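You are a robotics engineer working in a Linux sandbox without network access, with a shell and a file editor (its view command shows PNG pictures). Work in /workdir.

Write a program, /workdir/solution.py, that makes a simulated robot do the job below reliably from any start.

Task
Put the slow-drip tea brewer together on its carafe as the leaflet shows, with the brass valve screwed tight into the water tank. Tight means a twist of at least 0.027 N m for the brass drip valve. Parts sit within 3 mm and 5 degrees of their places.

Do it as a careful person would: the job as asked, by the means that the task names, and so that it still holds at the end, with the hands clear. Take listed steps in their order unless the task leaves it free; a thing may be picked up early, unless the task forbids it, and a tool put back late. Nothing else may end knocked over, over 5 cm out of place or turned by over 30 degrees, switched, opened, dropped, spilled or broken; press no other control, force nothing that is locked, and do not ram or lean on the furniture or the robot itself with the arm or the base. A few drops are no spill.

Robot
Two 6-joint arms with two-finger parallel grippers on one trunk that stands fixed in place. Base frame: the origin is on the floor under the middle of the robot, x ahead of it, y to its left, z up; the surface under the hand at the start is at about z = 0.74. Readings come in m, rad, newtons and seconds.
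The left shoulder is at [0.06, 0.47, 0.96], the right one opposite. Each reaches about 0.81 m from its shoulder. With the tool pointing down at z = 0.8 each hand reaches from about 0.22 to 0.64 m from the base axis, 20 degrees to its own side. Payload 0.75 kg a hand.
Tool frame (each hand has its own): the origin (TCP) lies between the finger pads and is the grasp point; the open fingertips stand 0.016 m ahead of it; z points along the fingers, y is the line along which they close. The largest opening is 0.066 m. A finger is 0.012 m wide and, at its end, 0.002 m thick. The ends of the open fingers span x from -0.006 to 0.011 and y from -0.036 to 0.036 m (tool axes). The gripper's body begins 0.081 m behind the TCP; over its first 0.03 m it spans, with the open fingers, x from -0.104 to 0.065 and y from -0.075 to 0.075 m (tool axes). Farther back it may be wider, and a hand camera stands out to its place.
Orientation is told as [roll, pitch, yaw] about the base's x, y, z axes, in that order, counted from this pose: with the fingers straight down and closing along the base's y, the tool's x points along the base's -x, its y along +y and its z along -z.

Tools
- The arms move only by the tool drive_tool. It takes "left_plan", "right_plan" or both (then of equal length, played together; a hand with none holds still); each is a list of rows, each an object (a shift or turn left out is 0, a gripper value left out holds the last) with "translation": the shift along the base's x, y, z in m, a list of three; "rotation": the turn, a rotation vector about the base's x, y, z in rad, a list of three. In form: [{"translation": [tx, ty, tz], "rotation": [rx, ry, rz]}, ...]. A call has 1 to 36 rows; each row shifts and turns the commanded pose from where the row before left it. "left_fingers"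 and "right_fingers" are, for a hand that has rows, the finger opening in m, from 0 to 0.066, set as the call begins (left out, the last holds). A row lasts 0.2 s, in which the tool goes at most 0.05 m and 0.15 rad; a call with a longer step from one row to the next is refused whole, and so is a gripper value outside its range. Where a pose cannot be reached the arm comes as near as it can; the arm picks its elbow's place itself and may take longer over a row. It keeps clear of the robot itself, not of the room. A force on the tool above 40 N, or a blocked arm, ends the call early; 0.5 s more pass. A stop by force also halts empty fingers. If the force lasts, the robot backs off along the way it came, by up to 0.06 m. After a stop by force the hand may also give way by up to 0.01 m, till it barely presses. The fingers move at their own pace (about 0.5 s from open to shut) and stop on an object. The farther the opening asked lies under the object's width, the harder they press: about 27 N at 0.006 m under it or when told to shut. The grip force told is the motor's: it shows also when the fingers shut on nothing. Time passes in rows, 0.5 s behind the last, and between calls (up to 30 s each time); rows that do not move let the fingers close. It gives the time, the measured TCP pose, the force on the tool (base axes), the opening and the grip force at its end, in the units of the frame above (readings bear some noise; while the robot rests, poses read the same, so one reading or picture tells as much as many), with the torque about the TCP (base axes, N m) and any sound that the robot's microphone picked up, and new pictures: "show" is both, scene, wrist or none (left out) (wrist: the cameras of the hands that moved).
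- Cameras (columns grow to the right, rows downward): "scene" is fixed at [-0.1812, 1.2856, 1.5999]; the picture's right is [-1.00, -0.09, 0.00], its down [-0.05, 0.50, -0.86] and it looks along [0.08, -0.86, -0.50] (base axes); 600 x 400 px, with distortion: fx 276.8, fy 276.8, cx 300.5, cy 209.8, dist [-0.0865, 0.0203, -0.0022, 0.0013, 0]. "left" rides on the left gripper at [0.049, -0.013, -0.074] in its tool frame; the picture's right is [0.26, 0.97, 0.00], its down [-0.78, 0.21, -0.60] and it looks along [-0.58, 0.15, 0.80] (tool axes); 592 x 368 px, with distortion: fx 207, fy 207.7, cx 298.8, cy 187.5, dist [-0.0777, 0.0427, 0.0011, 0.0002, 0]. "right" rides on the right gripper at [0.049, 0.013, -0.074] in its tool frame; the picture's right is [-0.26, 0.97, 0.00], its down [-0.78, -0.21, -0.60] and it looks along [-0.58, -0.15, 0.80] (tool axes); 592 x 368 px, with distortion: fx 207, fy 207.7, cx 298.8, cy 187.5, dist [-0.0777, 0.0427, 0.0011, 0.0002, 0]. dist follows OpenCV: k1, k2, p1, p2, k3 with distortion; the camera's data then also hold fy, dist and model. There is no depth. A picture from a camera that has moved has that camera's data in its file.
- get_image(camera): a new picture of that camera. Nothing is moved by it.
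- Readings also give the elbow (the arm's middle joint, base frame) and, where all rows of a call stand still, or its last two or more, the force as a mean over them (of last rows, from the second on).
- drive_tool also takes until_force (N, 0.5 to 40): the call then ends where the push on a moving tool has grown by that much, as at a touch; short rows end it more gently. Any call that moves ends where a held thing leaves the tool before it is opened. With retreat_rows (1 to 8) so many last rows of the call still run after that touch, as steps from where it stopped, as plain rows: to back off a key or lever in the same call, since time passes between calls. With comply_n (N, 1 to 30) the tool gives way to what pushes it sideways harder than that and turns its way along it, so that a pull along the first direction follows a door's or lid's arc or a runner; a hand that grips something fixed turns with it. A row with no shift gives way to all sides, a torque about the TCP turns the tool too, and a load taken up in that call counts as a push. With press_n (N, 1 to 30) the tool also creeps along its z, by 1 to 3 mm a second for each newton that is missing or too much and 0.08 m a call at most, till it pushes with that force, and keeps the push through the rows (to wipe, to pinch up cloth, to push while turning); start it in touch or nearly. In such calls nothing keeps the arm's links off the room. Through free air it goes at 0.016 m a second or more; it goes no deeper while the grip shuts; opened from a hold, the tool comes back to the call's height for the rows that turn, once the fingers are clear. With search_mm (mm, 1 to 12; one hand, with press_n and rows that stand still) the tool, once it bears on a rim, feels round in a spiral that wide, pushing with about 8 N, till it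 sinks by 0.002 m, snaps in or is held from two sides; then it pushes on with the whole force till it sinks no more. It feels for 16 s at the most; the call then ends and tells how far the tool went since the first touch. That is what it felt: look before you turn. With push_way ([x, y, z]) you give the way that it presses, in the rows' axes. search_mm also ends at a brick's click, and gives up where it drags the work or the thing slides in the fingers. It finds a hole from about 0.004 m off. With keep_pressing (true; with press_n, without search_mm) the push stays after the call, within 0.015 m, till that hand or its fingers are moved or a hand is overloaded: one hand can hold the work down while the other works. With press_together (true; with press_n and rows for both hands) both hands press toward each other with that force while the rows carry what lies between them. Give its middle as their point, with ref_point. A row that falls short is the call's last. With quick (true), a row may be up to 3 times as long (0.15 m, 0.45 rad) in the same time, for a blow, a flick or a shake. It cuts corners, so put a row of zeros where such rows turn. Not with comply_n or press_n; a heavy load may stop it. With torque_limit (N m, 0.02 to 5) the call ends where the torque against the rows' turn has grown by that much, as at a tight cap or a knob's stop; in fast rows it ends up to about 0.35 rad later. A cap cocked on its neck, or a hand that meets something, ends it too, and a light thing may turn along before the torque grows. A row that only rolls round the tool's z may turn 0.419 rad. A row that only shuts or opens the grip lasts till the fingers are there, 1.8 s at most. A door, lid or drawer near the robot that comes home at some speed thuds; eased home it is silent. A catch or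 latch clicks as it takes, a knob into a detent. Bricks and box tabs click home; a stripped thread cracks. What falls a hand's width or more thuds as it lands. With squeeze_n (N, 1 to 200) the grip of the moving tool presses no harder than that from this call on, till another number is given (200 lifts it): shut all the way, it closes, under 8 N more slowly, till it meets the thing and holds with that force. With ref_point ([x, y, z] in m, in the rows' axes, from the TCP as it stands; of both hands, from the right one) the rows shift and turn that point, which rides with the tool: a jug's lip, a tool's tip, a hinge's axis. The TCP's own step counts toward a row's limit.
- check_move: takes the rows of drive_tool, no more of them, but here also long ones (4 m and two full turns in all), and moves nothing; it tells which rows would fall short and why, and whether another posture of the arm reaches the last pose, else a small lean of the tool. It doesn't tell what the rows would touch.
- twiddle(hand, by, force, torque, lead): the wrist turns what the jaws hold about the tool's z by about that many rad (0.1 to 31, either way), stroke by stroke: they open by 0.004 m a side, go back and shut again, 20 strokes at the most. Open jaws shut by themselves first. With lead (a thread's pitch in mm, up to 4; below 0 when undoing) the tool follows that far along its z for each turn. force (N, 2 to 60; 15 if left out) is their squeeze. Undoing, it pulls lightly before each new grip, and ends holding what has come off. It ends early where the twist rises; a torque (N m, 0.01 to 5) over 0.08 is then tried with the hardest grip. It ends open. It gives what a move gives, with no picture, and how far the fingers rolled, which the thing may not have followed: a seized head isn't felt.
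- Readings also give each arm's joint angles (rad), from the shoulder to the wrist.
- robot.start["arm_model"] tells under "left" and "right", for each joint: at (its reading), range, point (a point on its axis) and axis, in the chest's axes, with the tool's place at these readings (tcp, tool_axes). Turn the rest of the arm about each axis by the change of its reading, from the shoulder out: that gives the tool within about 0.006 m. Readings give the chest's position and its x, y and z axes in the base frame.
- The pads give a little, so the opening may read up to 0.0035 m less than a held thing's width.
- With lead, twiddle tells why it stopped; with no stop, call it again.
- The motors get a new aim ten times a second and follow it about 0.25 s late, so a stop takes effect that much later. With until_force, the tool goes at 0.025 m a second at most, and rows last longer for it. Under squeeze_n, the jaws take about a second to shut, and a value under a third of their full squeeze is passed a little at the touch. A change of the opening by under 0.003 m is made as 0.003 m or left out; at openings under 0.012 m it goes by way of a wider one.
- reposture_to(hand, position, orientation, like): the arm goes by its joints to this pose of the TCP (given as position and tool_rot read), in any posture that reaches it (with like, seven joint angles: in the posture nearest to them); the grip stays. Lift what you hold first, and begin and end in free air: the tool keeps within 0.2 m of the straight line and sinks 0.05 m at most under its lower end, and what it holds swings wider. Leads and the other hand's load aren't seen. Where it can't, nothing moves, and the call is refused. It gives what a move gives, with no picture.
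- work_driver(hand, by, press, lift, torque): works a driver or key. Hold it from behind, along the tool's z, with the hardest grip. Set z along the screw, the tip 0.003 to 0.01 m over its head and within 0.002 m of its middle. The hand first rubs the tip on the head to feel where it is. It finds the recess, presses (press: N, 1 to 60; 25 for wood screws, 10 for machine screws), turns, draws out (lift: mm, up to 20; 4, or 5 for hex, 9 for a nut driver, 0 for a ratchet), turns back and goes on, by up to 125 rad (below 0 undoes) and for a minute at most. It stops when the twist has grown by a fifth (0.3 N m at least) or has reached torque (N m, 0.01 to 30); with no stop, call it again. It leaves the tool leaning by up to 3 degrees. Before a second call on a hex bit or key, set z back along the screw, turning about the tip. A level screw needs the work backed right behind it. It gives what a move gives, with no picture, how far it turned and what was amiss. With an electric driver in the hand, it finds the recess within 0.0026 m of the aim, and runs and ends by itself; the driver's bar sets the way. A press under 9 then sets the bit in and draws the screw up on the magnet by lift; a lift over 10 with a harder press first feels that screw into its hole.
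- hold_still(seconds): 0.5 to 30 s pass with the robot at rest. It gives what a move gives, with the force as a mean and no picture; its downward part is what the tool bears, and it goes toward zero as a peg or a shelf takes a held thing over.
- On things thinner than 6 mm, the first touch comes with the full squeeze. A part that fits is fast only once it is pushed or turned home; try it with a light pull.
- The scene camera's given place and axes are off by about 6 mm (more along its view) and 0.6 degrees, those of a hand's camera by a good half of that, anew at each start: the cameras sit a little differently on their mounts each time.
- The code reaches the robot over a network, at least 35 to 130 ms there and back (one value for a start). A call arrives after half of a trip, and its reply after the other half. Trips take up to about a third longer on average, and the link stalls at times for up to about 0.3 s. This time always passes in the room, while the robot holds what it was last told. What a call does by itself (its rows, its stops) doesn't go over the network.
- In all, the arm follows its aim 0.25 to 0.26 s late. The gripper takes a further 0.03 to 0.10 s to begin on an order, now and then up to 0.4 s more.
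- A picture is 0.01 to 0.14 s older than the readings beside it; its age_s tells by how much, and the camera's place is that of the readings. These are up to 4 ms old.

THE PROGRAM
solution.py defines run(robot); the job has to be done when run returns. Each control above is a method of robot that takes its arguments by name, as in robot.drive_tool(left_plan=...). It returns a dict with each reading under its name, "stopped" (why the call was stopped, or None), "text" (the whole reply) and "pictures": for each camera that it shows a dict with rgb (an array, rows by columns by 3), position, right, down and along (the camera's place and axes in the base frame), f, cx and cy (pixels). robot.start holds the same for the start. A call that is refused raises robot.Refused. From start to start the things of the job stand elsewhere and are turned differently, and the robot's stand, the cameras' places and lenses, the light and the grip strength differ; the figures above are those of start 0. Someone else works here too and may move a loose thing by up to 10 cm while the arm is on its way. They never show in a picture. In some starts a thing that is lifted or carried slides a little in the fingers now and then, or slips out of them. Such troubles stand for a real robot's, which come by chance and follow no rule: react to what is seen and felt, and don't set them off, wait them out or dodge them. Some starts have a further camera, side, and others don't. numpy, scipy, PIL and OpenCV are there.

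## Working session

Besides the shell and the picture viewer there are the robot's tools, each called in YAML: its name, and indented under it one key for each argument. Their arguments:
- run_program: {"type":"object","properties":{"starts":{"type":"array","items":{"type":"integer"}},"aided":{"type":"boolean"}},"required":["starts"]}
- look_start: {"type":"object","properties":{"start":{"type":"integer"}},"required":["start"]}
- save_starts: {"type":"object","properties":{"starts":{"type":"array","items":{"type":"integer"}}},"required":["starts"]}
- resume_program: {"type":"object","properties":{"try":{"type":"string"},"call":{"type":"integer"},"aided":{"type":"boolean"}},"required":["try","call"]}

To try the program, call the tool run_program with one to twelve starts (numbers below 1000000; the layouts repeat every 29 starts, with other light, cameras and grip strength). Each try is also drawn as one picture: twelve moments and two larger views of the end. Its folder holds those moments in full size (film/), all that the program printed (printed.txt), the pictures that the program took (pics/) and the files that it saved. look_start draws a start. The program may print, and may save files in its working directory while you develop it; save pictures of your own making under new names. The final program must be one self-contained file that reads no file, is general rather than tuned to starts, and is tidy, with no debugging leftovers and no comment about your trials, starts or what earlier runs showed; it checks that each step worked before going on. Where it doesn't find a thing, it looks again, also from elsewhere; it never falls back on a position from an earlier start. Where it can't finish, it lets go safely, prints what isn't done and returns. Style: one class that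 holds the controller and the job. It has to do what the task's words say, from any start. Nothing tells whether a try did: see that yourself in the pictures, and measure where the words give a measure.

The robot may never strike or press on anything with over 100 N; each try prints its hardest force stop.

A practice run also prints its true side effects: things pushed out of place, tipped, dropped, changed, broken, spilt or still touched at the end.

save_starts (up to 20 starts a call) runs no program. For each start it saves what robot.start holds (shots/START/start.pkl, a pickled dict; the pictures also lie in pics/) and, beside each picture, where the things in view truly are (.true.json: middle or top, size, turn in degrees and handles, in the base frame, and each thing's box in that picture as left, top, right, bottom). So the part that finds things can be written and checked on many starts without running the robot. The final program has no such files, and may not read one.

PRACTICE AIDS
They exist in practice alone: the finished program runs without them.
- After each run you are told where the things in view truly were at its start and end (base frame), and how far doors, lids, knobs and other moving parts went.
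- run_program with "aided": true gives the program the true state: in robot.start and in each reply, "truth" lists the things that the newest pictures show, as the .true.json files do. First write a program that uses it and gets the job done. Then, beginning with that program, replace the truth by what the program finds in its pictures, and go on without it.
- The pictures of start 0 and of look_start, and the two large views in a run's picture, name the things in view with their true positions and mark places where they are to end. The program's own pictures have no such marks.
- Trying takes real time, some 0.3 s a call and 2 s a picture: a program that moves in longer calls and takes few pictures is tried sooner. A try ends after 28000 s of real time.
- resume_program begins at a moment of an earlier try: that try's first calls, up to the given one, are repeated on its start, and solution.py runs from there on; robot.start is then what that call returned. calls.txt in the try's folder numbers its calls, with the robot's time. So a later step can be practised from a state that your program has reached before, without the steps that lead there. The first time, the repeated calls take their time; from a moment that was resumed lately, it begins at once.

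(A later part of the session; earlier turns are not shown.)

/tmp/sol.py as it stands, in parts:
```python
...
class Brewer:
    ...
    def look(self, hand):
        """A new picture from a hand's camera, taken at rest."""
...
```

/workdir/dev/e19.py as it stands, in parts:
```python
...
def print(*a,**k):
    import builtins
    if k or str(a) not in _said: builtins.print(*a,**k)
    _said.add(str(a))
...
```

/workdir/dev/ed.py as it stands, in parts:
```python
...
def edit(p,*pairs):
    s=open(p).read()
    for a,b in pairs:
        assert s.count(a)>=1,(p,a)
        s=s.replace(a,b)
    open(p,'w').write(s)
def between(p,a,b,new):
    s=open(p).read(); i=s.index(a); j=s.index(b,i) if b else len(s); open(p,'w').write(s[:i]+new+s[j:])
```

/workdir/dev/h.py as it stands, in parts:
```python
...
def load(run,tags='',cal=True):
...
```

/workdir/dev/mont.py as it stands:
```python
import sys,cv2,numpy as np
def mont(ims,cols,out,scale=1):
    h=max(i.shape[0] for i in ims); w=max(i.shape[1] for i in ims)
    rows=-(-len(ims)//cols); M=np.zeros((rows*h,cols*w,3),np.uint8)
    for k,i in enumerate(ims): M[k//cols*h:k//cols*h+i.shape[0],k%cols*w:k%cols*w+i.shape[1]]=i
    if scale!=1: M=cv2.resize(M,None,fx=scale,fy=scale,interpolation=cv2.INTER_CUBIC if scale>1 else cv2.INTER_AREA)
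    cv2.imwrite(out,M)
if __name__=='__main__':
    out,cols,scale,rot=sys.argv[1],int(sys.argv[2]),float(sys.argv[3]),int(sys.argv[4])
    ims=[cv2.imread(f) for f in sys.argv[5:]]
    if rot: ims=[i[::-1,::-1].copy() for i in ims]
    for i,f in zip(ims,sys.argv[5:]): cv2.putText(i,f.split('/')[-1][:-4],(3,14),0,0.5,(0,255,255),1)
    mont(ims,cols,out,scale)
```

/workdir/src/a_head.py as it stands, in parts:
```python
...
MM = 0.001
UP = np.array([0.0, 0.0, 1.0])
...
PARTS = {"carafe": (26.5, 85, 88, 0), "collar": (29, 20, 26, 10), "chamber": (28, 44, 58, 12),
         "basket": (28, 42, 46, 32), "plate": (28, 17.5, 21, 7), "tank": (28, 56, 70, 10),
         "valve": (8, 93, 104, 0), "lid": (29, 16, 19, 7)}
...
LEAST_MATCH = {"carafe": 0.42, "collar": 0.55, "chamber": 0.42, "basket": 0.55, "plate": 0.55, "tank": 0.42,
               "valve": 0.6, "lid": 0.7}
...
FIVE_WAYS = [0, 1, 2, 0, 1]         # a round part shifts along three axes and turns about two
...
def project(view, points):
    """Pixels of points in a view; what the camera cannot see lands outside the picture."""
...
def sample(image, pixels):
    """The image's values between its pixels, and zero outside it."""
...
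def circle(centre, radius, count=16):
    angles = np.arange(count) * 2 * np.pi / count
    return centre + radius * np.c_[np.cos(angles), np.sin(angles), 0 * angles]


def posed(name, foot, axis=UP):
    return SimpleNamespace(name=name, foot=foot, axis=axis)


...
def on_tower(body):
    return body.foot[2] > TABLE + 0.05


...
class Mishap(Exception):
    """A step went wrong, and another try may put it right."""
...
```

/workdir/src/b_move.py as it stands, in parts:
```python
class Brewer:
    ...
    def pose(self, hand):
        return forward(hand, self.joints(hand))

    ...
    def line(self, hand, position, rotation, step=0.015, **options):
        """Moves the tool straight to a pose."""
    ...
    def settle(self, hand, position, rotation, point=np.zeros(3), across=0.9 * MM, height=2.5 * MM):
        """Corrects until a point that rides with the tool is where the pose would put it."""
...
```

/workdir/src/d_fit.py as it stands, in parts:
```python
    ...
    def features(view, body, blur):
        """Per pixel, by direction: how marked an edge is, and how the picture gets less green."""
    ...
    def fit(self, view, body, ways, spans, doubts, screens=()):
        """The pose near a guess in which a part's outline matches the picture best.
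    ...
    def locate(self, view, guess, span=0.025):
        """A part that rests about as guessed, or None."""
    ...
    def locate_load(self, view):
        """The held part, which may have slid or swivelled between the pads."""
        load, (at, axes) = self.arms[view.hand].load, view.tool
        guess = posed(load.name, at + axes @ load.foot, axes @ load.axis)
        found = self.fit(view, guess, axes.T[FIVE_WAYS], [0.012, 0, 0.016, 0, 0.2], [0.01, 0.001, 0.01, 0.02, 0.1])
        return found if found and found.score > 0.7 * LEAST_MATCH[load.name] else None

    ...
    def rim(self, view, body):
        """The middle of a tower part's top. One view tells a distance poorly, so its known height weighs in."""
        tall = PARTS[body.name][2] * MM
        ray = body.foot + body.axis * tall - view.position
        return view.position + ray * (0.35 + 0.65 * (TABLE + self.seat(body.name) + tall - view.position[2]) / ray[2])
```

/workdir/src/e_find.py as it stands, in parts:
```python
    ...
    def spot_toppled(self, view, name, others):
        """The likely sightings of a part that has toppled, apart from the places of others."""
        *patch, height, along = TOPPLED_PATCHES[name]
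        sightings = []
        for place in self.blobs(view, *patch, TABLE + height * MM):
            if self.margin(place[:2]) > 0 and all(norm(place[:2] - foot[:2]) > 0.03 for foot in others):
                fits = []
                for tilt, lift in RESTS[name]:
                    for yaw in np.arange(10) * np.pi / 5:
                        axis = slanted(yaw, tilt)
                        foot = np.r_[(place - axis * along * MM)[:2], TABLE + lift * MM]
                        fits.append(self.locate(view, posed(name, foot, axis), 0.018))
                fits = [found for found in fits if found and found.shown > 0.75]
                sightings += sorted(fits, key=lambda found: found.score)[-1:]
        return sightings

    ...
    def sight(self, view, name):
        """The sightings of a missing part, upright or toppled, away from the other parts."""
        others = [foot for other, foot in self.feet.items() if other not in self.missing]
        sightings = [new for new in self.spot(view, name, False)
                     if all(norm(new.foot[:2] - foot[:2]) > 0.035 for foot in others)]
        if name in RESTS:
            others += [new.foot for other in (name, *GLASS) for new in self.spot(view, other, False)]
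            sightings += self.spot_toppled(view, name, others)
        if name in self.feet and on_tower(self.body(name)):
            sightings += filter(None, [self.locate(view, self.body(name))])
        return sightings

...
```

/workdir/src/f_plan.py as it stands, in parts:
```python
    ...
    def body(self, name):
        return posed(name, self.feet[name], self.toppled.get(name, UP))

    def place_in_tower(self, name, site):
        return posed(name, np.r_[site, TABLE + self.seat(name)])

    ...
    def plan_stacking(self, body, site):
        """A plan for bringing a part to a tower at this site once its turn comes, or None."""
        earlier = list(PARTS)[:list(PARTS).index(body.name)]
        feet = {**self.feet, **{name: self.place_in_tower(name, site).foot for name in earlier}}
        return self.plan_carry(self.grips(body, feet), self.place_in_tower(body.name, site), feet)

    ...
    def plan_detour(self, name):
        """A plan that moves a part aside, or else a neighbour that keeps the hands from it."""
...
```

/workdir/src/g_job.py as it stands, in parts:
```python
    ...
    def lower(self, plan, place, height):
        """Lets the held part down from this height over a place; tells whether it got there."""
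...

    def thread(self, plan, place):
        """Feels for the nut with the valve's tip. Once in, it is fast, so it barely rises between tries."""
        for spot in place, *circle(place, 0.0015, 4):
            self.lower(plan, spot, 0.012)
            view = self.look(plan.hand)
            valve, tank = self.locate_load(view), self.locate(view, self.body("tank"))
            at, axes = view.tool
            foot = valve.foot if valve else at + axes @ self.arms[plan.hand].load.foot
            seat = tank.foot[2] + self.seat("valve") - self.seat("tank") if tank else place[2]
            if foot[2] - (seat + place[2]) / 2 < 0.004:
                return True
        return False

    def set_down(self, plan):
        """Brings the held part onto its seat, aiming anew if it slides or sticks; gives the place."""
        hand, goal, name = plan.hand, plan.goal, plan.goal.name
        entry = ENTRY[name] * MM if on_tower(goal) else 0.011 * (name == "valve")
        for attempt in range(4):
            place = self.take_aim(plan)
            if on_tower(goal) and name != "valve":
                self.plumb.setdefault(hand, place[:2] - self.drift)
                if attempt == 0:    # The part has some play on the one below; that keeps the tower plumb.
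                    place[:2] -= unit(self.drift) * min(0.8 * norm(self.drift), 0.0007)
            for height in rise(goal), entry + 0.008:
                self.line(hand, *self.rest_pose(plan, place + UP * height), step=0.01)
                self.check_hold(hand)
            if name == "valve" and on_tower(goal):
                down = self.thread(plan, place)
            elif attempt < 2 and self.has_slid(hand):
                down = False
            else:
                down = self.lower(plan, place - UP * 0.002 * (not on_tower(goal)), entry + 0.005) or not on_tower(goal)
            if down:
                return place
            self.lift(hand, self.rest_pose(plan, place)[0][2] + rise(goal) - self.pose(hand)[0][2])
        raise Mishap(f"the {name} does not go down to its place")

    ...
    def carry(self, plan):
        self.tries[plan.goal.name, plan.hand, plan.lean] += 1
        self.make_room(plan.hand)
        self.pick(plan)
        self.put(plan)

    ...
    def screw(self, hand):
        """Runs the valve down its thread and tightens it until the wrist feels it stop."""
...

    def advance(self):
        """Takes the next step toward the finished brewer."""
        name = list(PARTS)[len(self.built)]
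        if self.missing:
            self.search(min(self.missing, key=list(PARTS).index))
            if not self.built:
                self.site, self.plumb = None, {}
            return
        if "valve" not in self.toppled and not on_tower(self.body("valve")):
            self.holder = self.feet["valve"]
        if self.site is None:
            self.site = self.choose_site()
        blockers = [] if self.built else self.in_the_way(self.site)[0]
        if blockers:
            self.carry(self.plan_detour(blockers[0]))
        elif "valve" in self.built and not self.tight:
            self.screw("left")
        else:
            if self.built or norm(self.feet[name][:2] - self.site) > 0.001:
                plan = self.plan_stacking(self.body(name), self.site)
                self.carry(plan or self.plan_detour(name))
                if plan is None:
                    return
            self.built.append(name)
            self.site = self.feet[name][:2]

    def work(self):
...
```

```bash
cd /workdir && cat src/f_plan.py; cat dev/e19.py dev/e20.py dev/e21.py; cat dev/h.py dev/ed.py
```

```text
    # ------------------------------------------------------------------ planning

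    @staticmethod
    def seat(name):
        """The height of a part's foot above the table once it is in the tower."""
        height = 0
        for below, (_, _, tall, sunk) in PARTS.items():
            if below == name:
                return (VALVE_SEAT if name == "valve" else height - sunk) * MM
            if below != "valve":
                height += tall - sunk

    def body(self, name):
        return posed(name, self.feet[name], self.toppled.get(name, UP))

    def place_in_tower(self, name, site):
        return posed(name, np.r_[site, TABLE + self.seat(name)])

    def obstacles(self, feet, but=None):
        """The parts as upright cylinders: x, y, radius and top."""
        cylinders = [(0, 0, 0, 0)]
        if self.holder is not None and (but != "valve" or but in self.toppled):
            cylinders.append((*self.holder[:2], 0.036, TABLE + 0.022))
        for name in set(feet) - {but}:
            foot, (radius, _, tall, _) = feet[name], np.array(PARTS[name]) * MM
            if name in self.toppled:
                spine = foot + np.linspace(0.3 * tall, 0.9 * tall, 4)[:, None] * self.toppled[name]
                cylinders += [(x, y, radius, z + radius) for x, y, z in spine]
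            else:
                cylinders.append((*foot[:2], radius, foot[2] + tall))
            if name == "carafe":
                cylinders.append((*foot[:2], CARAFE_SWEEP, foot[2] + 0.078))
        return np.array(cylinders)

    @staticmethod
    def slack(q):
        """How far joint angles are from the ends of their useful range."""
        return np.minimum(q - JOINT_RANGE[0], JOINT_RANGE[1] - q).min(-1)

    def clearance(self, hand, q, cylinders, load=None):
        """The least distance of the hand, the forearm and a held part from everything else."""
        side = np.vstack([np.array(FINGER_POINTS) * MM + [0, OPEN / 2, 0], np.array(BODY_POINTS) * MM])
        cloud = np.vstack([side, side * [1, -1, 1]])
        position, rotation = forward(hand, q)
        points = position[..., None, :] + cloud @ np.swapaxes(rotation, -1, -2)
        trunk = np.maximum(points[..., 0] - 0.16, points[..., 2] - 0.88)
        table = (points[..., 2] - TABLE) * np.where(cloud[:, 2] > -0.05, 4, 1)     # the fingers may come closer
        room = np.minimum(trunk, table).min(-1)
        fore = (about_z(q[..., 0]) @ about_y(q[..., 1] + q[..., 2]))[..., None, :, 2]
        wrist = (position - WRIST * rotation[..., 2])[..., None, :]
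        blobs = [(points, 0), (wrist - np.arange(0, 0.3, 0.04)[:, None] * fore - 0.04 * UP, 0.04)]
        if load is not None:
            radius, _, tall, _ = np.array(PARTS[load.name]) * MM
            axis = (rotation @ load.axis)[..., None, :]
            underside = (position + rotation @ load.foot)[..., None, :] + np.linspace(0, tall, 3)[:, None] * axis
            underside[..., 2] -= radius * norm(axis[..., :2], axis=-1)
            room = np.minimum(room, underside[..., 2].min(-1) - TABLE + 0.008)
            blobs.append((underside, CARAFE_SWEEP if load.name == "carafe" else radius))
        for centres, wide in blobs:
            apart = norm(centres[..., None, :2] - cylinders[:, :2], axis=-1) - cylinders[:, 2] - wide
            room = np.minimum(room, np.maximum(apart, centres[..., None, 2] - cylinders[:, 3]).min((-1, -2)))
        return room

    @staticmethod
    def grip_pose(body, rotation):
        """The tool's pose for gripping a part. A standing valve is held on the wrist's own axis."""
        place = np.maximum(body.foot + body.axis * PARTS[body.name][1] * MM, [-np.inf, -np.inf, TABLE + 0.011])
        return place - rotation @ (PINCH * [body.name != "valve" or body.axis[2] < 1, 1, 1]), rotation

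    @staticmethod
    def peep(goal, rotation):
        """The sidestep from above the tower that shows most of its top past the held part."""
        share = np.maximum(1 - np.arccos(-rotation[..., 2, 2:]) / 0.5, 0) * (on_tower(goal) and goal.name != "valve")
        return 0.035 * share * unit(np.cross(rotation[..., 1], UP))

    def best_grip(self, hand, lean, body, feet):
        """The best way to hold a part at a place, the fingers at this lean from its axis: (merit, rotation).

        The hand has to fit there, backed off along the fingers, and lifted."""
        upright = body.axis[2] == 1
        swerves = np.linspace(-0.75, 0.75, 11) if upright and 0 < lean < 0.75 else np.linspace(-np.pi, np.pi, 21)
        ahead = heading_to(hand, body.foot) if upright else np.arctan2(body.axis[1], body.axis[0])
        rotations = swivel(UP, body.axis) @ attitude(ahead + swerves, lean)
        position, back = self.grip_pose(body, rotations)[0], -STANDOFF * rotations[..., 2]
        up = position + rise(body) * UP
        ways = [position, position + 0.5 * back, position + back, up, up + self.peep(body, rotations)]
        q = inverse(hand, np.array(ways), rotations)
        room, slack = self.clearance(hand, q, self.obstacles(feet, body.name)).min(0), self.slack(q).min(0)
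        merit = np.minimum(room, 0.03) + 0.03 - 0.012 * np.arccos(np.clip(-rotations[:, 2, 2], -1, 1))
        merit -= 0.01 * abs(swerves) / swerves.max() if upright else 0.03 * abs(rotations[:, 2, 1])
        merit -= 0.04 * np.maximum(0.2 - slack, 0)
        merit *= (slack > 0) & (room > 0.006)
        return merit.max(), rotations[merit.argmax()]

    def grips(self, body, feet):
        """The ways to take a part where it is, the best first. One that has often failed counts less."""
        grips = []
        for hand in HANDS:
            for lean in TOPPLED_LEANS if body.axis[2] < 1 else LEANS[:1] if body.name == "valve" else LEANS:
                merit, rotation = self.best_grip(hand, lean, body, feet)
                if merit > 0:
                    trust = 0.7 ** max(self.tries[body.name, hand, lean] - 1, 0)
                    grips.append(SimpleNamespace(hand=hand, lean=lean, merit=merit * trust, pick=rotation))
        return sorted(grips, key=lambda grip: -grip.merit)

    def plan_carry(self, grips, goal, feet):
        """The grip that serves best for setting a part down like this, or None."""
        low, high = (-np.pi, np.pi) if goal.axis[2] < 1 else (-0.95, 1.05)
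        if on_tower(goal):
            low, high = (-0.95, 0.01) if goal.name == "valve" else (-0.01, 0.75)
        best = None
        for grip in grips:
            if low < grip.lean < high and grip.merit > (best.merit if best else 0):
                merit, rotation = self.best_grip(grip.hand, grip.lean, goal, feet)
                merit = min(merit, grip.merit) - 0.002 * abs(grip.lean)
                if merit > (best.merit if best else 0):
                    best = SimpleNamespace(**{**vars(grip), "merit": merit}, put=rotation, goal=goal)
        return best

    def route(self, hand, position, rotation):
        """The lowest clear joint path to a pose: up, across and down."""
        load = self.arms[hand].load
        cylinders = self.obstacles(self.feet, load.name if load else None)
        ends = [self.pose(hand), (position, rotation)]

        def riser(end, height, reach):
            at, axes = end
            wrist = at + UP * max(height - at[2], 0) - WRIST * axes[:, 2] - SHOULDER[hand]
            wrist[:2] *= min(1, np.sqrt(max(reach ** 2 - wrist[2] ** 2, 0.04)) / norm(wrist[:2]))
            top = SHOULDER[hand] + wrist + WRIST * axes[:, 2]
            t = np.linspace(0, 1, int(norm(top - at) / 0.025) + 2)[:, None]
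            return inverse(hand, at + (top - at) * np.where([0, 0, 1], t, t * t), axes)

        best = None
        for cost, height, reach in sorted((h + 0.8 * (0.595 - r), h, r) for h in np.arange(0.8, 1.2, 0.03)
                                          for r in (0.595, 0.55, 0.5, 0.45)):
            up, down = (riser(end, height, reach) for end in ends)
            turns = abs(down[-1] - up[-1])
            across = np.linspace(up[-1], down[-1], int(max(turns[:3].max() / 0.06, turns.max() / 0.12)) + 2)
            path = np.vstack([up, across[1:-1], down[::-1]])
            room = self.clearance(hand, path, cylinders, load)
            tool = forward(hand, path)[0]
            room = np.minimum(room, 0.62 + 0.45 * (tool[:, 2] - TABLE) - tool[:, 0] + (tool[:, 2] > 1.04))
            way = np.r_[0, np.cumsum(norm(np.diff(tool, axis=0), axis=1) + 0.05 * abs(np.diff(path[:, 5])))]
            wanted = np.minimum(np.minimum(room[0] + 0.3 * way, room[-1] + 0.3 * (way[-1] - way)) - 0.004, 0.03)
            spare = min((room - wanted).min(), self.slack(path[1:]).min() + 0.08)
            if best is None or spare > best[0]:
                best = spare, path
            if spare >= 0:
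                break
        if best[0] < -0.015:
            raise Mishap(f"there is no clear way for the {hand} hand")
        return best[1][1:]

    def travel(self, hand, position, rotation):
        """Goes to a pose by a clear way, and finds the way anew after a stop."""
        for _ in range(3):
            if not self.arms[hand].anchored:
                self.anchor(hand)
            arrived = self.follow(hand, self.route(hand, position, rotation))
            self.check_hold(hand)
            if arrived:
                return
        raise Mishap(f"the {hand} hand is stopped on its way")

    def plan_stacking(self, body, site):
        """A plan for bringing a part to a tower at this site once its turn comes, or None."""
        earlier = list(PARTS)[:list(PARTS).index(body.name)]
        feet = {**self.feet, **{name: self.place_in_tower(name, site).foot for name in earlier}}
        return self.plan_carry(self.grips(body, feet), self.place_in_tower(body.name, site), feet)

    def in_the_way(self, site):
        """The loose parts that have to leave before a tower is built there, and the job's cost."""
        blockers, cost = [], 0
        for name, foot in self.feet.items():
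            apart = norm(foot[:2] - site)
            if name == "carafe" and apart < 0.001:
                continue
            plan = self.plan_stacking(self.body(name), site)
            if name != "carafe" and apart < (0.122 if plan else 0.17):
                blockers.append(name)
            cost += 1 + 20 * (0.04 - plan.merit) if plan and name not in blockers else 2.6 + 99 * (name == "valve")
        return blockers, cost

    def choose_site(self):
        """Where the tower will stand: the left hand must get above it, upright, with the valve."""
        left = SHOULDER["left"][:2]
        sites = [left + reach * np.array([np.cos(a), np.sin(a)])
                 for reach in (0.485, 0.44) for a in np.arange(-1.1, -0.2, 0.05)]
        sites = [site for site in sites if self.margin(site) > 0.065]
        if norm(self.feet["carafe"][:2] - left) < 0.49 or not sites:
            sites.append(self.feet["carafe"][:2])
        return min(sites, key=lambda site: self.in_the_way(site)[1])

    def clear_spots(self, name):
        """The free places on the table, those first that are roomy and near the part."""
        others = [foot[:2] for other, foot in self.feet.items() if other != name] + [self.holder[:2]]
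        spots = lattice(np.arange(0.25, 0.58, 0.025), np.arange(-0.33, 0.46, 0.025))
        room = norm(spots[:, None] - others, axis=-1).min(1)
        room = np.minimum(room, norm(spots - self.feet["carafe"][:2], axis=1) - 0.03 + (name == "carafe"))
        room = np.minimum(room, norm(spots - self.site, axis=1) - 0.06)
        price = norm(spots - self.feet[name][:2], axis=1) - 3 * np.minimum(room, 0.13)
        usable = (room > 0.09) & (self.margin(spots) > 0.06)
        return [np.r_[spots[i], TABLE] for i in np.argsort(price) if usable[i]]

    def standing_places(self, name):
        return [posed(name, foot) for foot in ([self.holder] if name == "valve" else self.clear_spots(name))]

    def lying_places(self, name):
        """Free places for a part on its side, with its top toward a shoulder."""
        places = []
        for spot in self.clear_spots(name) if name in RESTS else ():
            (tilt, lift), hand = RESTS[name][-1], HANDS[int(spot[1] < 0)]
            axis = slanted(heading_to(hand, spot) + np.pi, tilt)
            places.append(posed(name, spot + (lift * UP - axis * [1, 1, 0] * PARTS[name][2] / 2) * MM, axis))
        return places

    def plan_aside(self, name):
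        """A plan that brings a part to a free place, if possible one from which it can go on, or None."""
        grips, plans = self.grips(self.body(name), self.feet), []
        for goals in [self.standing_places(name)] * (name != "valve") + [self.lying_places(name)] * (name in self.toppled):
            for goal in goals:
                plan = self.plan_carry(grips, goal, self.feet)
                if plan:
                    if goal.axis[2] == 1 or name == "valve":
                        onward = self.plan_stacking(goal, self.site)
                    else:
                        onward = self.plan_carry(self.grips(goal, self.feet), posed(name, goal.foot * [1, 1, 0] + TABLE * UP), self.feet)
                    headway = onward.merit + min(plan.merit, 0.045) if onward else -norm(goal.foot[:2] - self.site)
                    plans.append((headway - 0.0001 * len(plans), plan))
                    if headway > 0.085 or len(plans) > 40 and max(row[0] for row in plans) > 0:
                        break
            if plans:
                return max(plans, key=lambda row: row[0])[1]
        return None

    def plan_detour(self, name):
        """A plan that moves a part aside, or else a neighbour that keeps the hands from it."""
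        apart = {other: norm(foot[:2] - self.feet[name][:2]) for other, foot in self.feet.items()}
        for other in sorted(apart, key=apart.get):
            plan = apart[other] < 0.15 and other not in self.built and self.plan_aside(other)
            if plan:
                return plan
        raise Trouble(f"the hands cannot get at the {name}")


# ---- development harness
import pickle,sys
np.set_printoptions(suppress=True,precision=1,linewidth=200)
NAMES={'glass carafe':'carafe','black collar':'collar','short glass chamber':'chamber','steel flower basket':'basket','copper shower plate':'plate','blue-striped water tank':'tank','bamboo lid':'lid','brass drip valve':'valve','bamboo valve holder':'holder'}
def truthpos(r):
    o={}
    for t in r.get('truth',[]):
        if t['name'] in NAMES:
            n=NAMES[t['name']]; o[n]=np.array([t['centre'][0],t['centre'][1],t['foot_top_z'][0]])
            if n=='carafe': a=np.radians(t['yaw']); o[n]-=0.0165*np.array([np.cos(a),np.sin(a),0])
    return o
def say(*a): print(*a,file=open('say.txt','a'))
class Tap:
    def __init__(s,r): s.r=r; s.start=r.start; s.Refused=r.Refused; s.n=0
    def __getattr__(s,k):
        def f(**a):
            s.n+=1; s.last=getattr(s.r,k)(**a)
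            odd=[str(v)[8:60] if kk=='stopped' else kk+' '+str(v) for kk,v in s.last.items() if 'reach' in kk or 'heard' in kk or (kk=='stopped' and v)]
            if odd: (say if 'torque' in odd[0] else print)('  call',s.n,k,odd)
            return s.last
        return f
Plain=Brewer
class Brewer(Plain):
    def __init__(s,r): Plain.__init__(s,Tap(r)); s.log=[]; s.raw={}; s.T={}; global B; B=s
    def look(s,h):
        f=sys._getframe(1); l=s.arms[h].load; n=f.f_locals.get('name',l.name if l else 'valve')
        tag={'take_aim':'aside','has_slid':'near','put':'back','sight_knob':'knob','thread':'down'}.get(f.f_code.co_name,f.f_code.co_name)
        if tag=='knob': n='valve'
        if tag!='survey': tag+=' '+str(n)
        v=Plain.look(s,h); r=s.robot.last; v.truth=truthpos(r); v.raw={NAMES.get(t['name']):t for t in r.get('truth',[])}; s.raw.update(v.raw); s.T.update(v.truth)
        s.log.append((tag,h,r,{k:x for k,x in s.now.items() if k not in('pictures','text','truth')},dict(call=s.robot.n,feet=dict(s.feet),built=list(s.built),load=l and SimpleNamespace(**vars(l)))))
        if tag!='survey': say(s.robot.n,'#%d'%(len(s.log)-1),tag,h,round(np.arccos(-v.tool[1][2,2]),2),s.gap(h),*[(m,t['centre'],t['foot_top_z'][0],t['tilt'],t['yaw']) for m,t in v.raw.items() if m==n or (s.built and m==s.top() and tag[:4] not in('pick','shut'))])
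        return v
    def fit(s,v,body,*a):
        r=Plain.fit(s,v,body,*a); who=sys._getframe(1).f_code.co_name
        if who[:6]=='locate' and sys._getframe(2).f_code.co_name!='spot_toppled': say('      ',who,body.name,r and ('%.2f'%r.score,(r.foot-v.truth.get(body.name,0))*1e3,'tilt %.1f'%np.degrees(np.arccos(r.axis[2]))))
        return r
    def sight(s,v,n):
        r=Plain.sight(s,v,n); say('       sight',*[('%.2f'%x.score,x.foot*1e3,x.axis) for x in r]); return r
    def stroke(s,h,force,angle):
        s.P=[]; r=Plain.stroke(s,h,force,angle); u=unit(s.site-SHOULDER[h][:2]); M=np.array([[*u,0],[-u[1],u[0],0],UP])*1e3
        say('      stroke',force,r,'moves',*[M@(p-s.P[0]) for p in s.P[1:]]); return r
    def sight_knob(s,h,roll):
        r=Plain.sight_knob(s,h,roll)
        if s.T and not roll: say('   TRUE est',(s.feet['tank'][:2]-s.plumb.get(h,0))*1e3,*[(s.T[m]-s.T['carafe'])[:2]*1e3 for m in s.built[1:]])
        return r
    def bear(s,h,f):
        tip=lambda:s.pose(h)[0]+s.pose(h)[1][:,2]*0.009
        s.P.append(tip()); Plain.bear(s,h,f); s.P.append(tip())
    def carry(s,p):
        say('PLAN',p.goal.name,p.hand,p.lean,'%.3f'%p.merit,'from',s.body(p.goal.name).foot*1e3,s.body(p.goal.name).axis,'to',p.goal.foot*1e3,p.goal.axis); Plain.carry(s,p)
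    def put(s,p):
        n=p.goal.name; Plain.put(s,p)
        if s.T and on_tower(p.goal): say('   OFF',n,'est',s.drift*1e3,*[(s.T[m]-s.T['carafe'])[:2]*1e3 for m in s.built[1:]+[n]])
_said=set()
def print(*a,**k):
    import builtins
    if k or str(a) not in _said: builtins.print(*a,**k)
    _said.add(str(a))
_run=run
def run(robot):
    try:
        _run(robot)
        if B.T: B.robot.get_image(camera='scene'); T=truthpos(B.robot.last); print('aims',sum(l[0][:5]=='aside' for l in B.log),'off',*[((T[n]-T['carafe'])[:2]*1e3).round() for n in list(PARTS)[1:] if n in T and 'carafe' in T])
    finally: pickle.dump((B.log,{h:np.r_[a.offsets,a.mount] for h,a in B.arms.items()},robot.start),open('log.pkl','wb'))

# ---- fixture: lay parts on their sides
def lay(s,name,rng):
    for _ in range(3):
        try:
            if name in s.missing: s.search(name)
            best=None
            for h in HANDS:
                for lean in LEANS[:6]:
                    m,R=s.best_grip(h,lean,s.body(name),s.feet)
                    if m>(best[0] if best else 0): best=m,h,lean,R
            if not best: return print('cannot take',name)
            _,h,lean,R=best; s.make_room(h); s.pick(SimpleNamespace(hand=h,lean=lean,pick=R,goal=s.body(name)))
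            load=s.arms[h].load
            if name=='valve': s.lift(h,0.02)
            spots=s.clear_spots(name)[:25]
            for k in range(300):
                foot=spots[rng.integers(len(spots))]; R=attitude(rng.uniform(-np.pi,np.pi),lean+rng.choice([1,-1])*rng.choice([0.9,1.2]))
                at=foot+UP*(0.035 if name!='valve' else 0.012)-R@load.foot; q=inverse(h,np.array([at,at-0.05*R[:,2],at+UP*0.04]),R)
                if s.slack(q).min()>0.1 and s.clearance(h,q,s.obstacles(s.feet,name)).min()>0.02 and (at+np.array(BODY_POINTS)@R.T*MM)[:,2].min()>TABLE+0.015: break
            s.travel(h,at+UP*0.04,R); s.line(h,at,R); s.fingers(h,OPEN); s.arms[h].load=None; s.back_off(h); s.lift(h,0.04)
            s.feet[name]=np.r_[(foot+0.04*(R@load.axis))[:2],s.floor(name)]; s.missing.add(name); return
        except Mishap as e:
            print('fixture:',e); s.recover()
_survey=Brewer.survey
def survey(s):
    _survey(s); s.holder=s.feet['valve']; s.site=np.array([0.,0.]); rng=np.random.default_rng(int(1e4*s.robot.start['left_position'][0]))
    for name in LAY(rng): lay(s,name,rng)
    s.site=None; print('laid down at call',s.robot.n)
    if DATA:
        for h in HANDS:
            s.make_room(h)
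            for row in SURVEY: s.travel(h,*s.viewpoint(h,*row)); s.look(h); s.log[-1]=('lying',)+s.log[-1][1:]
        raise Trouble('data')
Brewer.survey=survey
DATA=False; LAY=lambda rng:[rng.choice(['tank','chamber','basket']).item(),'valve']
import sys,pickle,glob,os,time,re; sys.path.insert(0,'/workdir/dev')
src=''.join(open(f).read() for f in sorted(glob.glob('/workdir/src/[a-y]_*.py')))
open('/tmp/sol.py','w').write(src)
exec(compile(src,'/tmp/sol.py','exec'))
from mont import mont
np.set_printoptions(suppress=True,precision=1,linewidth=200)
NAMES={'glass carafe':'carafe','black collar':'collar','short glass chamber':'chamber','steel flower basket':'basket','copper shower plate':'plate','blue-striped water tank':'tank','bamboo lid':'lid','brass drip valve':'valve','bamboo valve holder':'holder'}
TALL={'carafe':88,'collar':26,'chamber':58,'basket':46,'plate':21,'tank':70,'valve':104,'lid':19,'holder':22}
def truthpos(r):
    o={}
    for t in r['truth']:
        if t['name'] in NAMES:
            n=NAMES[t['name']]; z=(t['centre'][2]-TALL[n]/2000+t['foot_top_z'][0]+t['foot_top_z'][1]-TALL[n]/1000)/3
            o[n]=np.array([t['centre'][0],t['centre'][1],0.74 if abs(z-0.74)<0.0006 else z])
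            if n=='carafe': a=np.radians(t['yaw']); o[n]-=0.0165*np.array([np.cos(a),np.sin(a),0])
    return o
class Replay:
    def __init__(s,start): s.start=start
    def drive_tool(s,**k): return s.l
    def get_image(s,camera): return s.r
def load(run,tags='',cal=True):
    log,C,start=pickle.load(open(f'/workdir/runs/{run}/log.pkl','rb')); R=Replay(start); b=Brewer(R); V=[]
    if cal and isinstance(C,dict):
        for h,x in C.items(): b.arms[h].offsets,b.arms[h].mount=x[:6],x[6:]; b.arms[h].mount_seen=x[6:]
    for k,(t,c,r,l,*x) in enumerate(log):
        if not re.search(tags,f'{t} #{k};'): continue
        R.l,R.r=l,r; v=Brewer.look(b,c); v.tag,v.k,v.run=t,k,run; v.truth=truthpos(r) if 'truth' in r else {}; v.meta=x[0] if x else {}
        v.raw={NAMES.get(t['name'],t['name']):t for t in r.get('truth',[])}; V.append(v)
    return b,V
def dots(im,px,col=(0,0,255),s=1,rad=0):
    for p in px.reshape(-1,2): cv2.circle(im,(int(round((p[0]+.5)*s-.5)),int(round((p[1]+.5)*s-.5))),rad,col,-1)
def crop(v,centre,half,size,marks=(),text='',gamma=0.75):
    c=np.round(project(v,centre)).astype(int); r=int(half*v.focal[0]/((centre-v.position)@v.axes[:,2]))+2; s=size/(2*r)
    im=cv2.copyMakeBorder(v.rgb,400,400,400,400,0)[c[1]-r+400:c[1]+r+400,c[0]-r+400:c[0]+r+400,::-1].astype(np.float32)
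    im=cv2.resize((255*(im/255)**gamma).astype(np.uint8),(size,size),interpolation=cv2.INTER_CUBIC)
    for px,col in marks: dots(im,px-(c-r),col,s,1)
    im=im[::-1,::-1].copy(); cv2.putText(im,text,(3,13),0,0.45,(0,255,255),1); return im
RUNS11=['011_start%d'%i for i in(1,2,5,6,7,8,10,13,15,16,19,24)]
RUNS34=['033_start5']+['034_start%d'%i for i in(3,8,14,16,24,30,35,40,46,50,55,57)]
import os
os.chdir('/workdir')
def edit(p,*pairs):
    s=open(p).read()
    for a,b in pairs:
        assert s.count(a)>=1,(p,a)
        s=s.replace(a,b)
    open(p,'w').write(s)
def between(p,a,b,new):
    s=open(p).read(); i=s.index(a); j=s.index(b,i) if b else len(s); open(p,'w').write(s[:i]+new+s[j:])
```

```bash
cd /workdir && grep -h "sight (" runs/042_start*/say.txt | sed 's/array//g' | cut -c1-130 | head -5; for s in 20 21 22 23 25 27; do echo == $s; grep -A1 " search basket" runs/042_start$s/say.txt | grep sight | grep -o "'[0-9.]*'" | tr '\n' ' '; grep -A2 " down valve" runs/042_start$s/say.txt | cut -c1-150 | head -3; done; grep -n "PLAN valve" runs/042_start20/say.txt
```

```text
       sight ('0.74', ([ 271.1, -330. ,  748.8]), ([ 0.1, -0.7,  0.7]))
       sight ('0.52', ([ 272.5, -331.1,  747.1]), ([ 0.3, -0.6,  0.7]))
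       sight ('0.42', ([244.7, 489.3, 747.9]), ([0.9, 0.4, 0. ]))
       sight ('0.71', ([354.5, 434.7, 746.9]), ([-0.3,  1. ,  0. ])) ('0.57', ([325.4, 543.5, 748.4]), ([ 0.2, -1. ,  0. ]))
       sight ('0.48', ([353.7, 436.3, 745.2]), ([-0.3,  1. ,  0. ]))
== 20
318 #73 down valve right 0.9 0.0147 ('tank', [0.364, 0.148, 0.943], 0.908, 0, 147.0) ('valve', [0.364, 0.148, 0.967], 0.915, 0, 36.0)
       locate_load valve ('1.03', array([ 2.3, -2.7,  3.9]), 'tilt 0.7')
       locate tank ('0.48', array([ 1.7, -1.8, -0. ]), 'tilt 0.2')
== 21
441 #102 down valve left 0.88 0.0147 ('tank', [0.358, 0.136, 0.943], 0.908, 0, 18.0) ('valve', [0.357, 0.139, 0.974], 0.921, 3, 24.0)
       locate_load valve ('1.02', array([-8. ,  0.3,  3. ]), 'tilt 2.5')
       locate tank ('0.49', array([-5.6,  3.3,  0. ]), 'tilt 0.6')
== 22
'0.62' '0.46' '0.58' '0.58' '0.48' '0.62' '0.45' '0.63' '0.70' '0.93' '0.91' 436 #94 down valve left 0.88 0.0144 ('tank', [0.319, 0.064, 0.943], 0.908, 0, -120.0) ('valve', [0.319, 0.064, 0.966], 0.914, 0, -164.0)
       locate_load valve ('0.89', array([ 3.4, -2. ,  6.2]), 'tilt 0.8')
       locate tank ('0.60', array([ 2.6, -2.2, -1. ]), 'tilt 0.5')
== 23
301 #74 down valve left 0.88 0.0144 ('tank', [0.385, 0.168, 0.943], 0.908, 0, 45.0) ('valve', [0.385, 0.168, 0.967], 0.915, 1, 152.0)
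       locate_load valve ('1.06', array([-1.2,  0.6,  1.2]), 'tilt 0.3')
       locate tank ('0.55', array([ 0.1,  1.2, -0.7]), 'tilt 2.6')
== 25
401 #96 down valve left 0.89 0.0146 ('tank', [0.493, 0.259, 0.943], 0.908, 0, 33.0) ('valve', [0.493, 0.259, 0.966], 0.914, 0, 163.0)
       locate_load valve ('1.19', array([ 4.7, -2.4,  3.7]), 'tilt 0.2')
       locate tank ('0.60', array([ 3. , -4. , -2.9]), 'tilt 0.4')
== 27
314 #69 down valve left 0.89 0.0146 ('tank', [0.356, 0.095, 0.943], 0.908, 0, 120.0) ('valve', [0.356, 0.095, 0.966], 0.914, 0, -41.0)
       locate_load valve ('1.21', array([ 0.7, -3.3,  2.7]), 'tilt 0.6')
       locate tank ('0.58', array([-1.7,  1.6, -4.7]), 'tilt 2.5')
96:PLAN valve left -1.6 0.046 from [353.7 436.3 745.2] [-0.3  1.   0. ] to [350.7  40.2 748. ] [-0.5 -0.9  0. ]
107:PLAN valve right -1.2 0.033 from [349.5  38.1 750.4] [-0.5 -0.9  0. ] to [613.6  29.8 748. ] [-0.7 -0.7  0. ]
118:PLAN valve right -0.9 0.026 from [618.1  32.  746.3] [-0.7 -0.7  0. ] to [364.2 144.1 914.5] [0. 0. 1.]
```

```bash
cd /workdir && cat > /tmp/p.py <<'EOF'
import sys; sys.path.insert(0,'/workdir/dev')
from ed import *
between('src/g_job.py','    def thread(self','    def set_down(self','''    def brings_tank(self, hand):
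        """Whether the tank comes along on a light pull at the held valve."""
        (at, axes), heights = self.pose(hand), []
        guess = posed("tank", self.feet["tank"] + UP * 0.002)
        for pull in 0, 0.007:
            self.settle(hand, at + UP * pull, axes, across=2 * MM, height=1.2 * MM)
            tank = self.locate(self.look(hand), guess, 0.012)
            heights.append(tank.foot[2] if tank else np.nan)
        self.line(hand, at, axes, step=0.004, learn=False)
        return heights[1] - heights[0] > 0.003

    def seems_in(self, hand, place):
        """Whether the held valve is seen to stand as deep as it does in the nut."""
        view = self.look(hand)
        valve, tank = self.locate_load(view), self.locate(view, self.body("tank"))
        seat = tank.foot[2] + self.seat("valve") - self.seat("tank") if tank else place[2]
        return valve and valve.foot[2] - (seat + place[2]) / 2 < 0.004

    def thread(self, plan, place):
        """Feels for the nut with the valve's tip. A leaning hand sees the depth poorly, and goes by the pull."""
        for spot in place, *circle(place - UP * 0.002, 0.002, 5):
            self.lower(plan, spot, 0.013)
            if plan.lean == 0 and self.seems_in(plan.hand, place) or self.brings_tank(plan.hand):
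                return True
        return False

''')
edit('src/g_job.py',
('''        if on_tower(goal):
            off = found.foot - place
            if norm(off[:2]) > 0.005 or off[2] > 0.004 or found.axis[2] < np.cos(0.08):
                raise Mishap(f"the {name} is not seated")
            if name != "valve":
                self.drift = self.rim(view, found)[:2] - self.plumb[hand]
''','''        if on_tower(goal) and name != "valve":
            off = found.foot - place
            if norm(off[:2]) > 0.005 or off[2] > 0.004 or found.axis[2] < np.cos(0.08):
                raise Mishap(f"the {name} is not seated")
            self.drift = self.rim(view, found)[:2] - self.plumb[hand]
'''),
('''            self.screw("left")
        else:
            if self.built or norm(self.feet[name][:2] - self.site) > 0.001:
                plan = self.plan_stacking(self.body(name), self.site)
                self.carry(plan or self.plan_detour(name))
                if plan is None:
                    return
            self.built.append(name)
            self.site = self.feet[name][:2]
''','''            self.screw("left")
        else:
            if not self.stays(name):
                plan = self.plan_stacking(self.body(name), self.site)
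                self.carry(plan or self.plan_detour(name))
                if plan is None:
                    return
            self.built.append(name)
            self.site = self.feet[name][:2]
'''),
('''    def advance(self):''','''    def stays(self, name):
        """Whether a part is in its place as it is. A valve that stands in the tank is fast there."""
        if name == "valve":
            return on_tower(self.body(name))
        return name == "carafe" and norm(self.feet[name][:2] - self.site) < 0.001

    def advance(self):'''))
edit('src/e_find.py',
('''        if name in self.feet and on_tower(self.body(name)):
            sightings += filter(None, [self.locate(view, self.body(name))])
''','''        if self.built and name == list(PARTS)[len(self.built)]:
            sightings += filter(None, [self.locate(view, self.place_in_tower(name, self.site), 0.012)])
'''),
('''fits = [found for found in fits if found and found.shown > 0.75]''','''fits = [found for found in fits if found and found.shown > 0.75 and found.score > LEAST_MATCH[name] - 0.08]'''))
EOF
python /tmp/p.py; grep -n "shown" src/d_fit.py | head
```

```text
65:        shown = inside | ~self.hidden(points, view.position, body)
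69:            shown &= ~inside | (lip < height + MM) | (norm(np.cross(at_lip - body.foot, body.axis), axis=1) < bore)
70:        return [column[shown] for column in edges]
84:        shown = border | ~self.hidden(points, view.position, body)
85:        return [column[shown] for column in (points, outward, tangents, weights)]
91:        shown = weights.any(1)
94:                shown &= ~self.hidden(points + 0.003 * unit(screen.foot - points), view.position, screen)
99:        return points[shown], normals[shown], weights[shown]
153:            found.score, found.seen, found.shown, found.spread = match / (free + 10), free, free / (sizes.sum() + 1), np.linalg.inv(firmness)
```

```bash
cd /workdir && cat > dev/q20.py <<'EOF'
from h import *
from multiprocessing import Pool
def f(run):
    out=[]
    try: b,V=load(run,'^search')
    except Exception as e: return []
    for v in V:
        built=v.meta.get('built') or []
        if not built or len(built)>7 or 'carafe' not in v.truth: continue
        site=v.meta['feet'][built[-1]][:2]
        for kind,n in (('absent',list(PARTS)[len(built)]),('present',built[-1])):
            g=b.place_in_tower(n,site)
            r=b.fit(v,g,np.eye(3)[FIVE_WAYS],[.012,.012,.004,0,0],[.03,.03,.005,.025,.025])
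            if r and r.shown>0.75: out.append((kind,n,round(float(r.score),2)))
    return out
runs=[os.path.basename(os.path.dirname(p)) for p in sorted(glob.glob('/workdir/runs/0[34]*/log.pkl')) if int(os.path.basename(os.path.dirname(p))[:3])>=36]
with Pool(2) as p: R=sum(p.map(f,runs),[])
for n in PARTS:
    for k in('absent','present'): print(n,k,LEAST_MATCH[n],sorted(r[2] for r in R if r[:2]==(k,n))[-25:] if k=='absent' else sorted(r[2] for r in R if r[:2]==(k,n))[:25])
EOF
cd dev; OMP_NUM_THREADS=1 timeout 550 python q20.py
```

```text
(no output)
```

```bash
cd /workdir; pgrep -af q20; ls runs | grep -c '^0[34]'; ls -la runs/040_start*/log.pkl | head -3; grep -c " search " runs/0{38,39,40,42}_start*/say.txt | grep -v ':0' | head -30; grep -n "def brings_tank\|def stays" src/g_job.py
```

```text
58
-rw-r--r-- 1 agent agent 47846832 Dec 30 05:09 runs/040_start1/log.pkl
-rw-r--r-- 1 agent agent 47834023 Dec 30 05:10 runs/040_start11/log.pkl
-rw-r--r-- 1 agent agent 46525667 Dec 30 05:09 runs/040_start13/log.pkl
runs/038_start24/say.txt:16
runs/038_start5/say.txt:2
runs/038_start8/say.txt:3
runs/039_start10/say.txt:2
runs/039_start12/say.txt:18
runs/039_start14/say.txt:9
runs/039_start2/say.txt:2
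runs/039_start7/say.txt:2
runs/039_start9/say.txt:16
runs/040_start13/say.txt:2
runs/040_start15/say.txt:2
runs/040_start16/say.txt:2
runs/040_start19/say.txt:4
runs/040_start3/say.txt:2
runs/040_start55/say.txt:2
runs/042_start20/say.txt:31
runs/042_start21/say.txt:28
runs/042_start22/say.txt:37
runs/042_start23/say.txt:14
runs/042_start25/say.txt:22
runs/042_start27/say.txt:6
104:    def brings_tank(self, hand):
284:    def stays(self, name):
```

```bash
cd /workdir/dev && cat > q20.py <<'EOF'
from h import *
R=[]
for run in ['038_start24','039_start12','039_start14','039_start9','040_start19','040_start13','042_start20','042_start21','042_start22','042_start25']:
    t=time.time(); b,V=load(run,'^search')
    for v in V:
        built=v.meta.get('built') or []
        if not built or len(built)>7 or 'carafe' not in v.truth: continue
        site=v.meta['feet'][built[-1]][:2]
        for kind,n in (('absent',list(PARTS)[len(built)]),('present',built[-1])):
            g=b.place_in_tower(n,site); d=g.foot-v.position
            if d@v.axes[:,2]<0.06 or sample(v.free,project(v,g.foot[None]))[0]<0.5: continue
            r=b.fit(v,g,np.eye(3)[FIVE_WAYS],[.012,.012,.004,0,0],[.03,.03,.005,.025,.025])
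            if r and r.shown>0.75: R.append((kind,n,round(float(r.score),2)))
        v.features.clear()
    print(run,len(V),round(time.time()-t),flush=True)
for n in PARTS:
    for k in('absent','present'): print(n,k,LEAST_MATCH[n],sorted(r[2] for r in R if r[:2]==(k,n))[-20:] if k=='absent' else sorted(r[2] for r in R if r[:2]==(k,n))[:20])
EOF
OMP_NUM_THREADS=1 timeout 200 python q20.py
```

```text
038_start24 16 2
039_start12 18 1
039_start14 9 1
039_start9 16 0
040_start19 4 0
040_start13 2 0
042_start20 31 2
042_start21 28 1
042_start22 37 28
042_start25 22 1
carafe absent 0.42 []
carafe present 0.42 [0.57, 0.68]
collar absent 0.55 [0.34, 0.42]
collar present 0.55 [1.04, 1.17, 1.29, 1.62]
chamber absent 0.42 [0.29, 0.31, 0.35]
chamber present 0.42 [0.33, 0.8]
basket absent 0.55 [0.32, 0.67]
basket present 0.55 [0.61]
plate absent 0.55 [0.36]
plate present 0.55 [1.05, 1.14, 1.18]
tank absent 0.42 [0.22]
tank present 0.42 [0.09, 0.16, 0.18, 0.2, 0.25, 0.27, 0.3, 0.3, 0.37, 0.43, 0.45, 0.52, 0.59, 0.64, 0.64, 0.71, 0.83, 0.9]
valve absent 0.6 [0.07, 0.1, 0.11, 0.11, 0.13, 0.13, 0.15, 0.18, 0.25, 0.26, 0.26, 0.3, 0.31, 0.32, 0.36, 0.38, 0.53]
valve present 0.6 []
lid absent 0.7 []
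lid present 0.7 []
```

```bash
cd /workdir && cat > /tmp/p.py <<'EOF'
import sys; sys.path.insert(0,'/workdir/dev')
from ed import *
edit('src/e_find.py',
('''        if self.built and name == list(PARTS)[len(self.built)]:
''','''        if self.built and name in self.feet and norm(self.feet[name][:2] - self.site) < 0.02:
'''))
edit('dev/e19.py',("'thread':'down'","'seems_in':'down','brings_tank':'pull'"))
EOF
python /tmp/p.py; ./mk.sh "dev/e19.py dev/e20.py dev/e21.py"
```

```text
1596 solution.py
```

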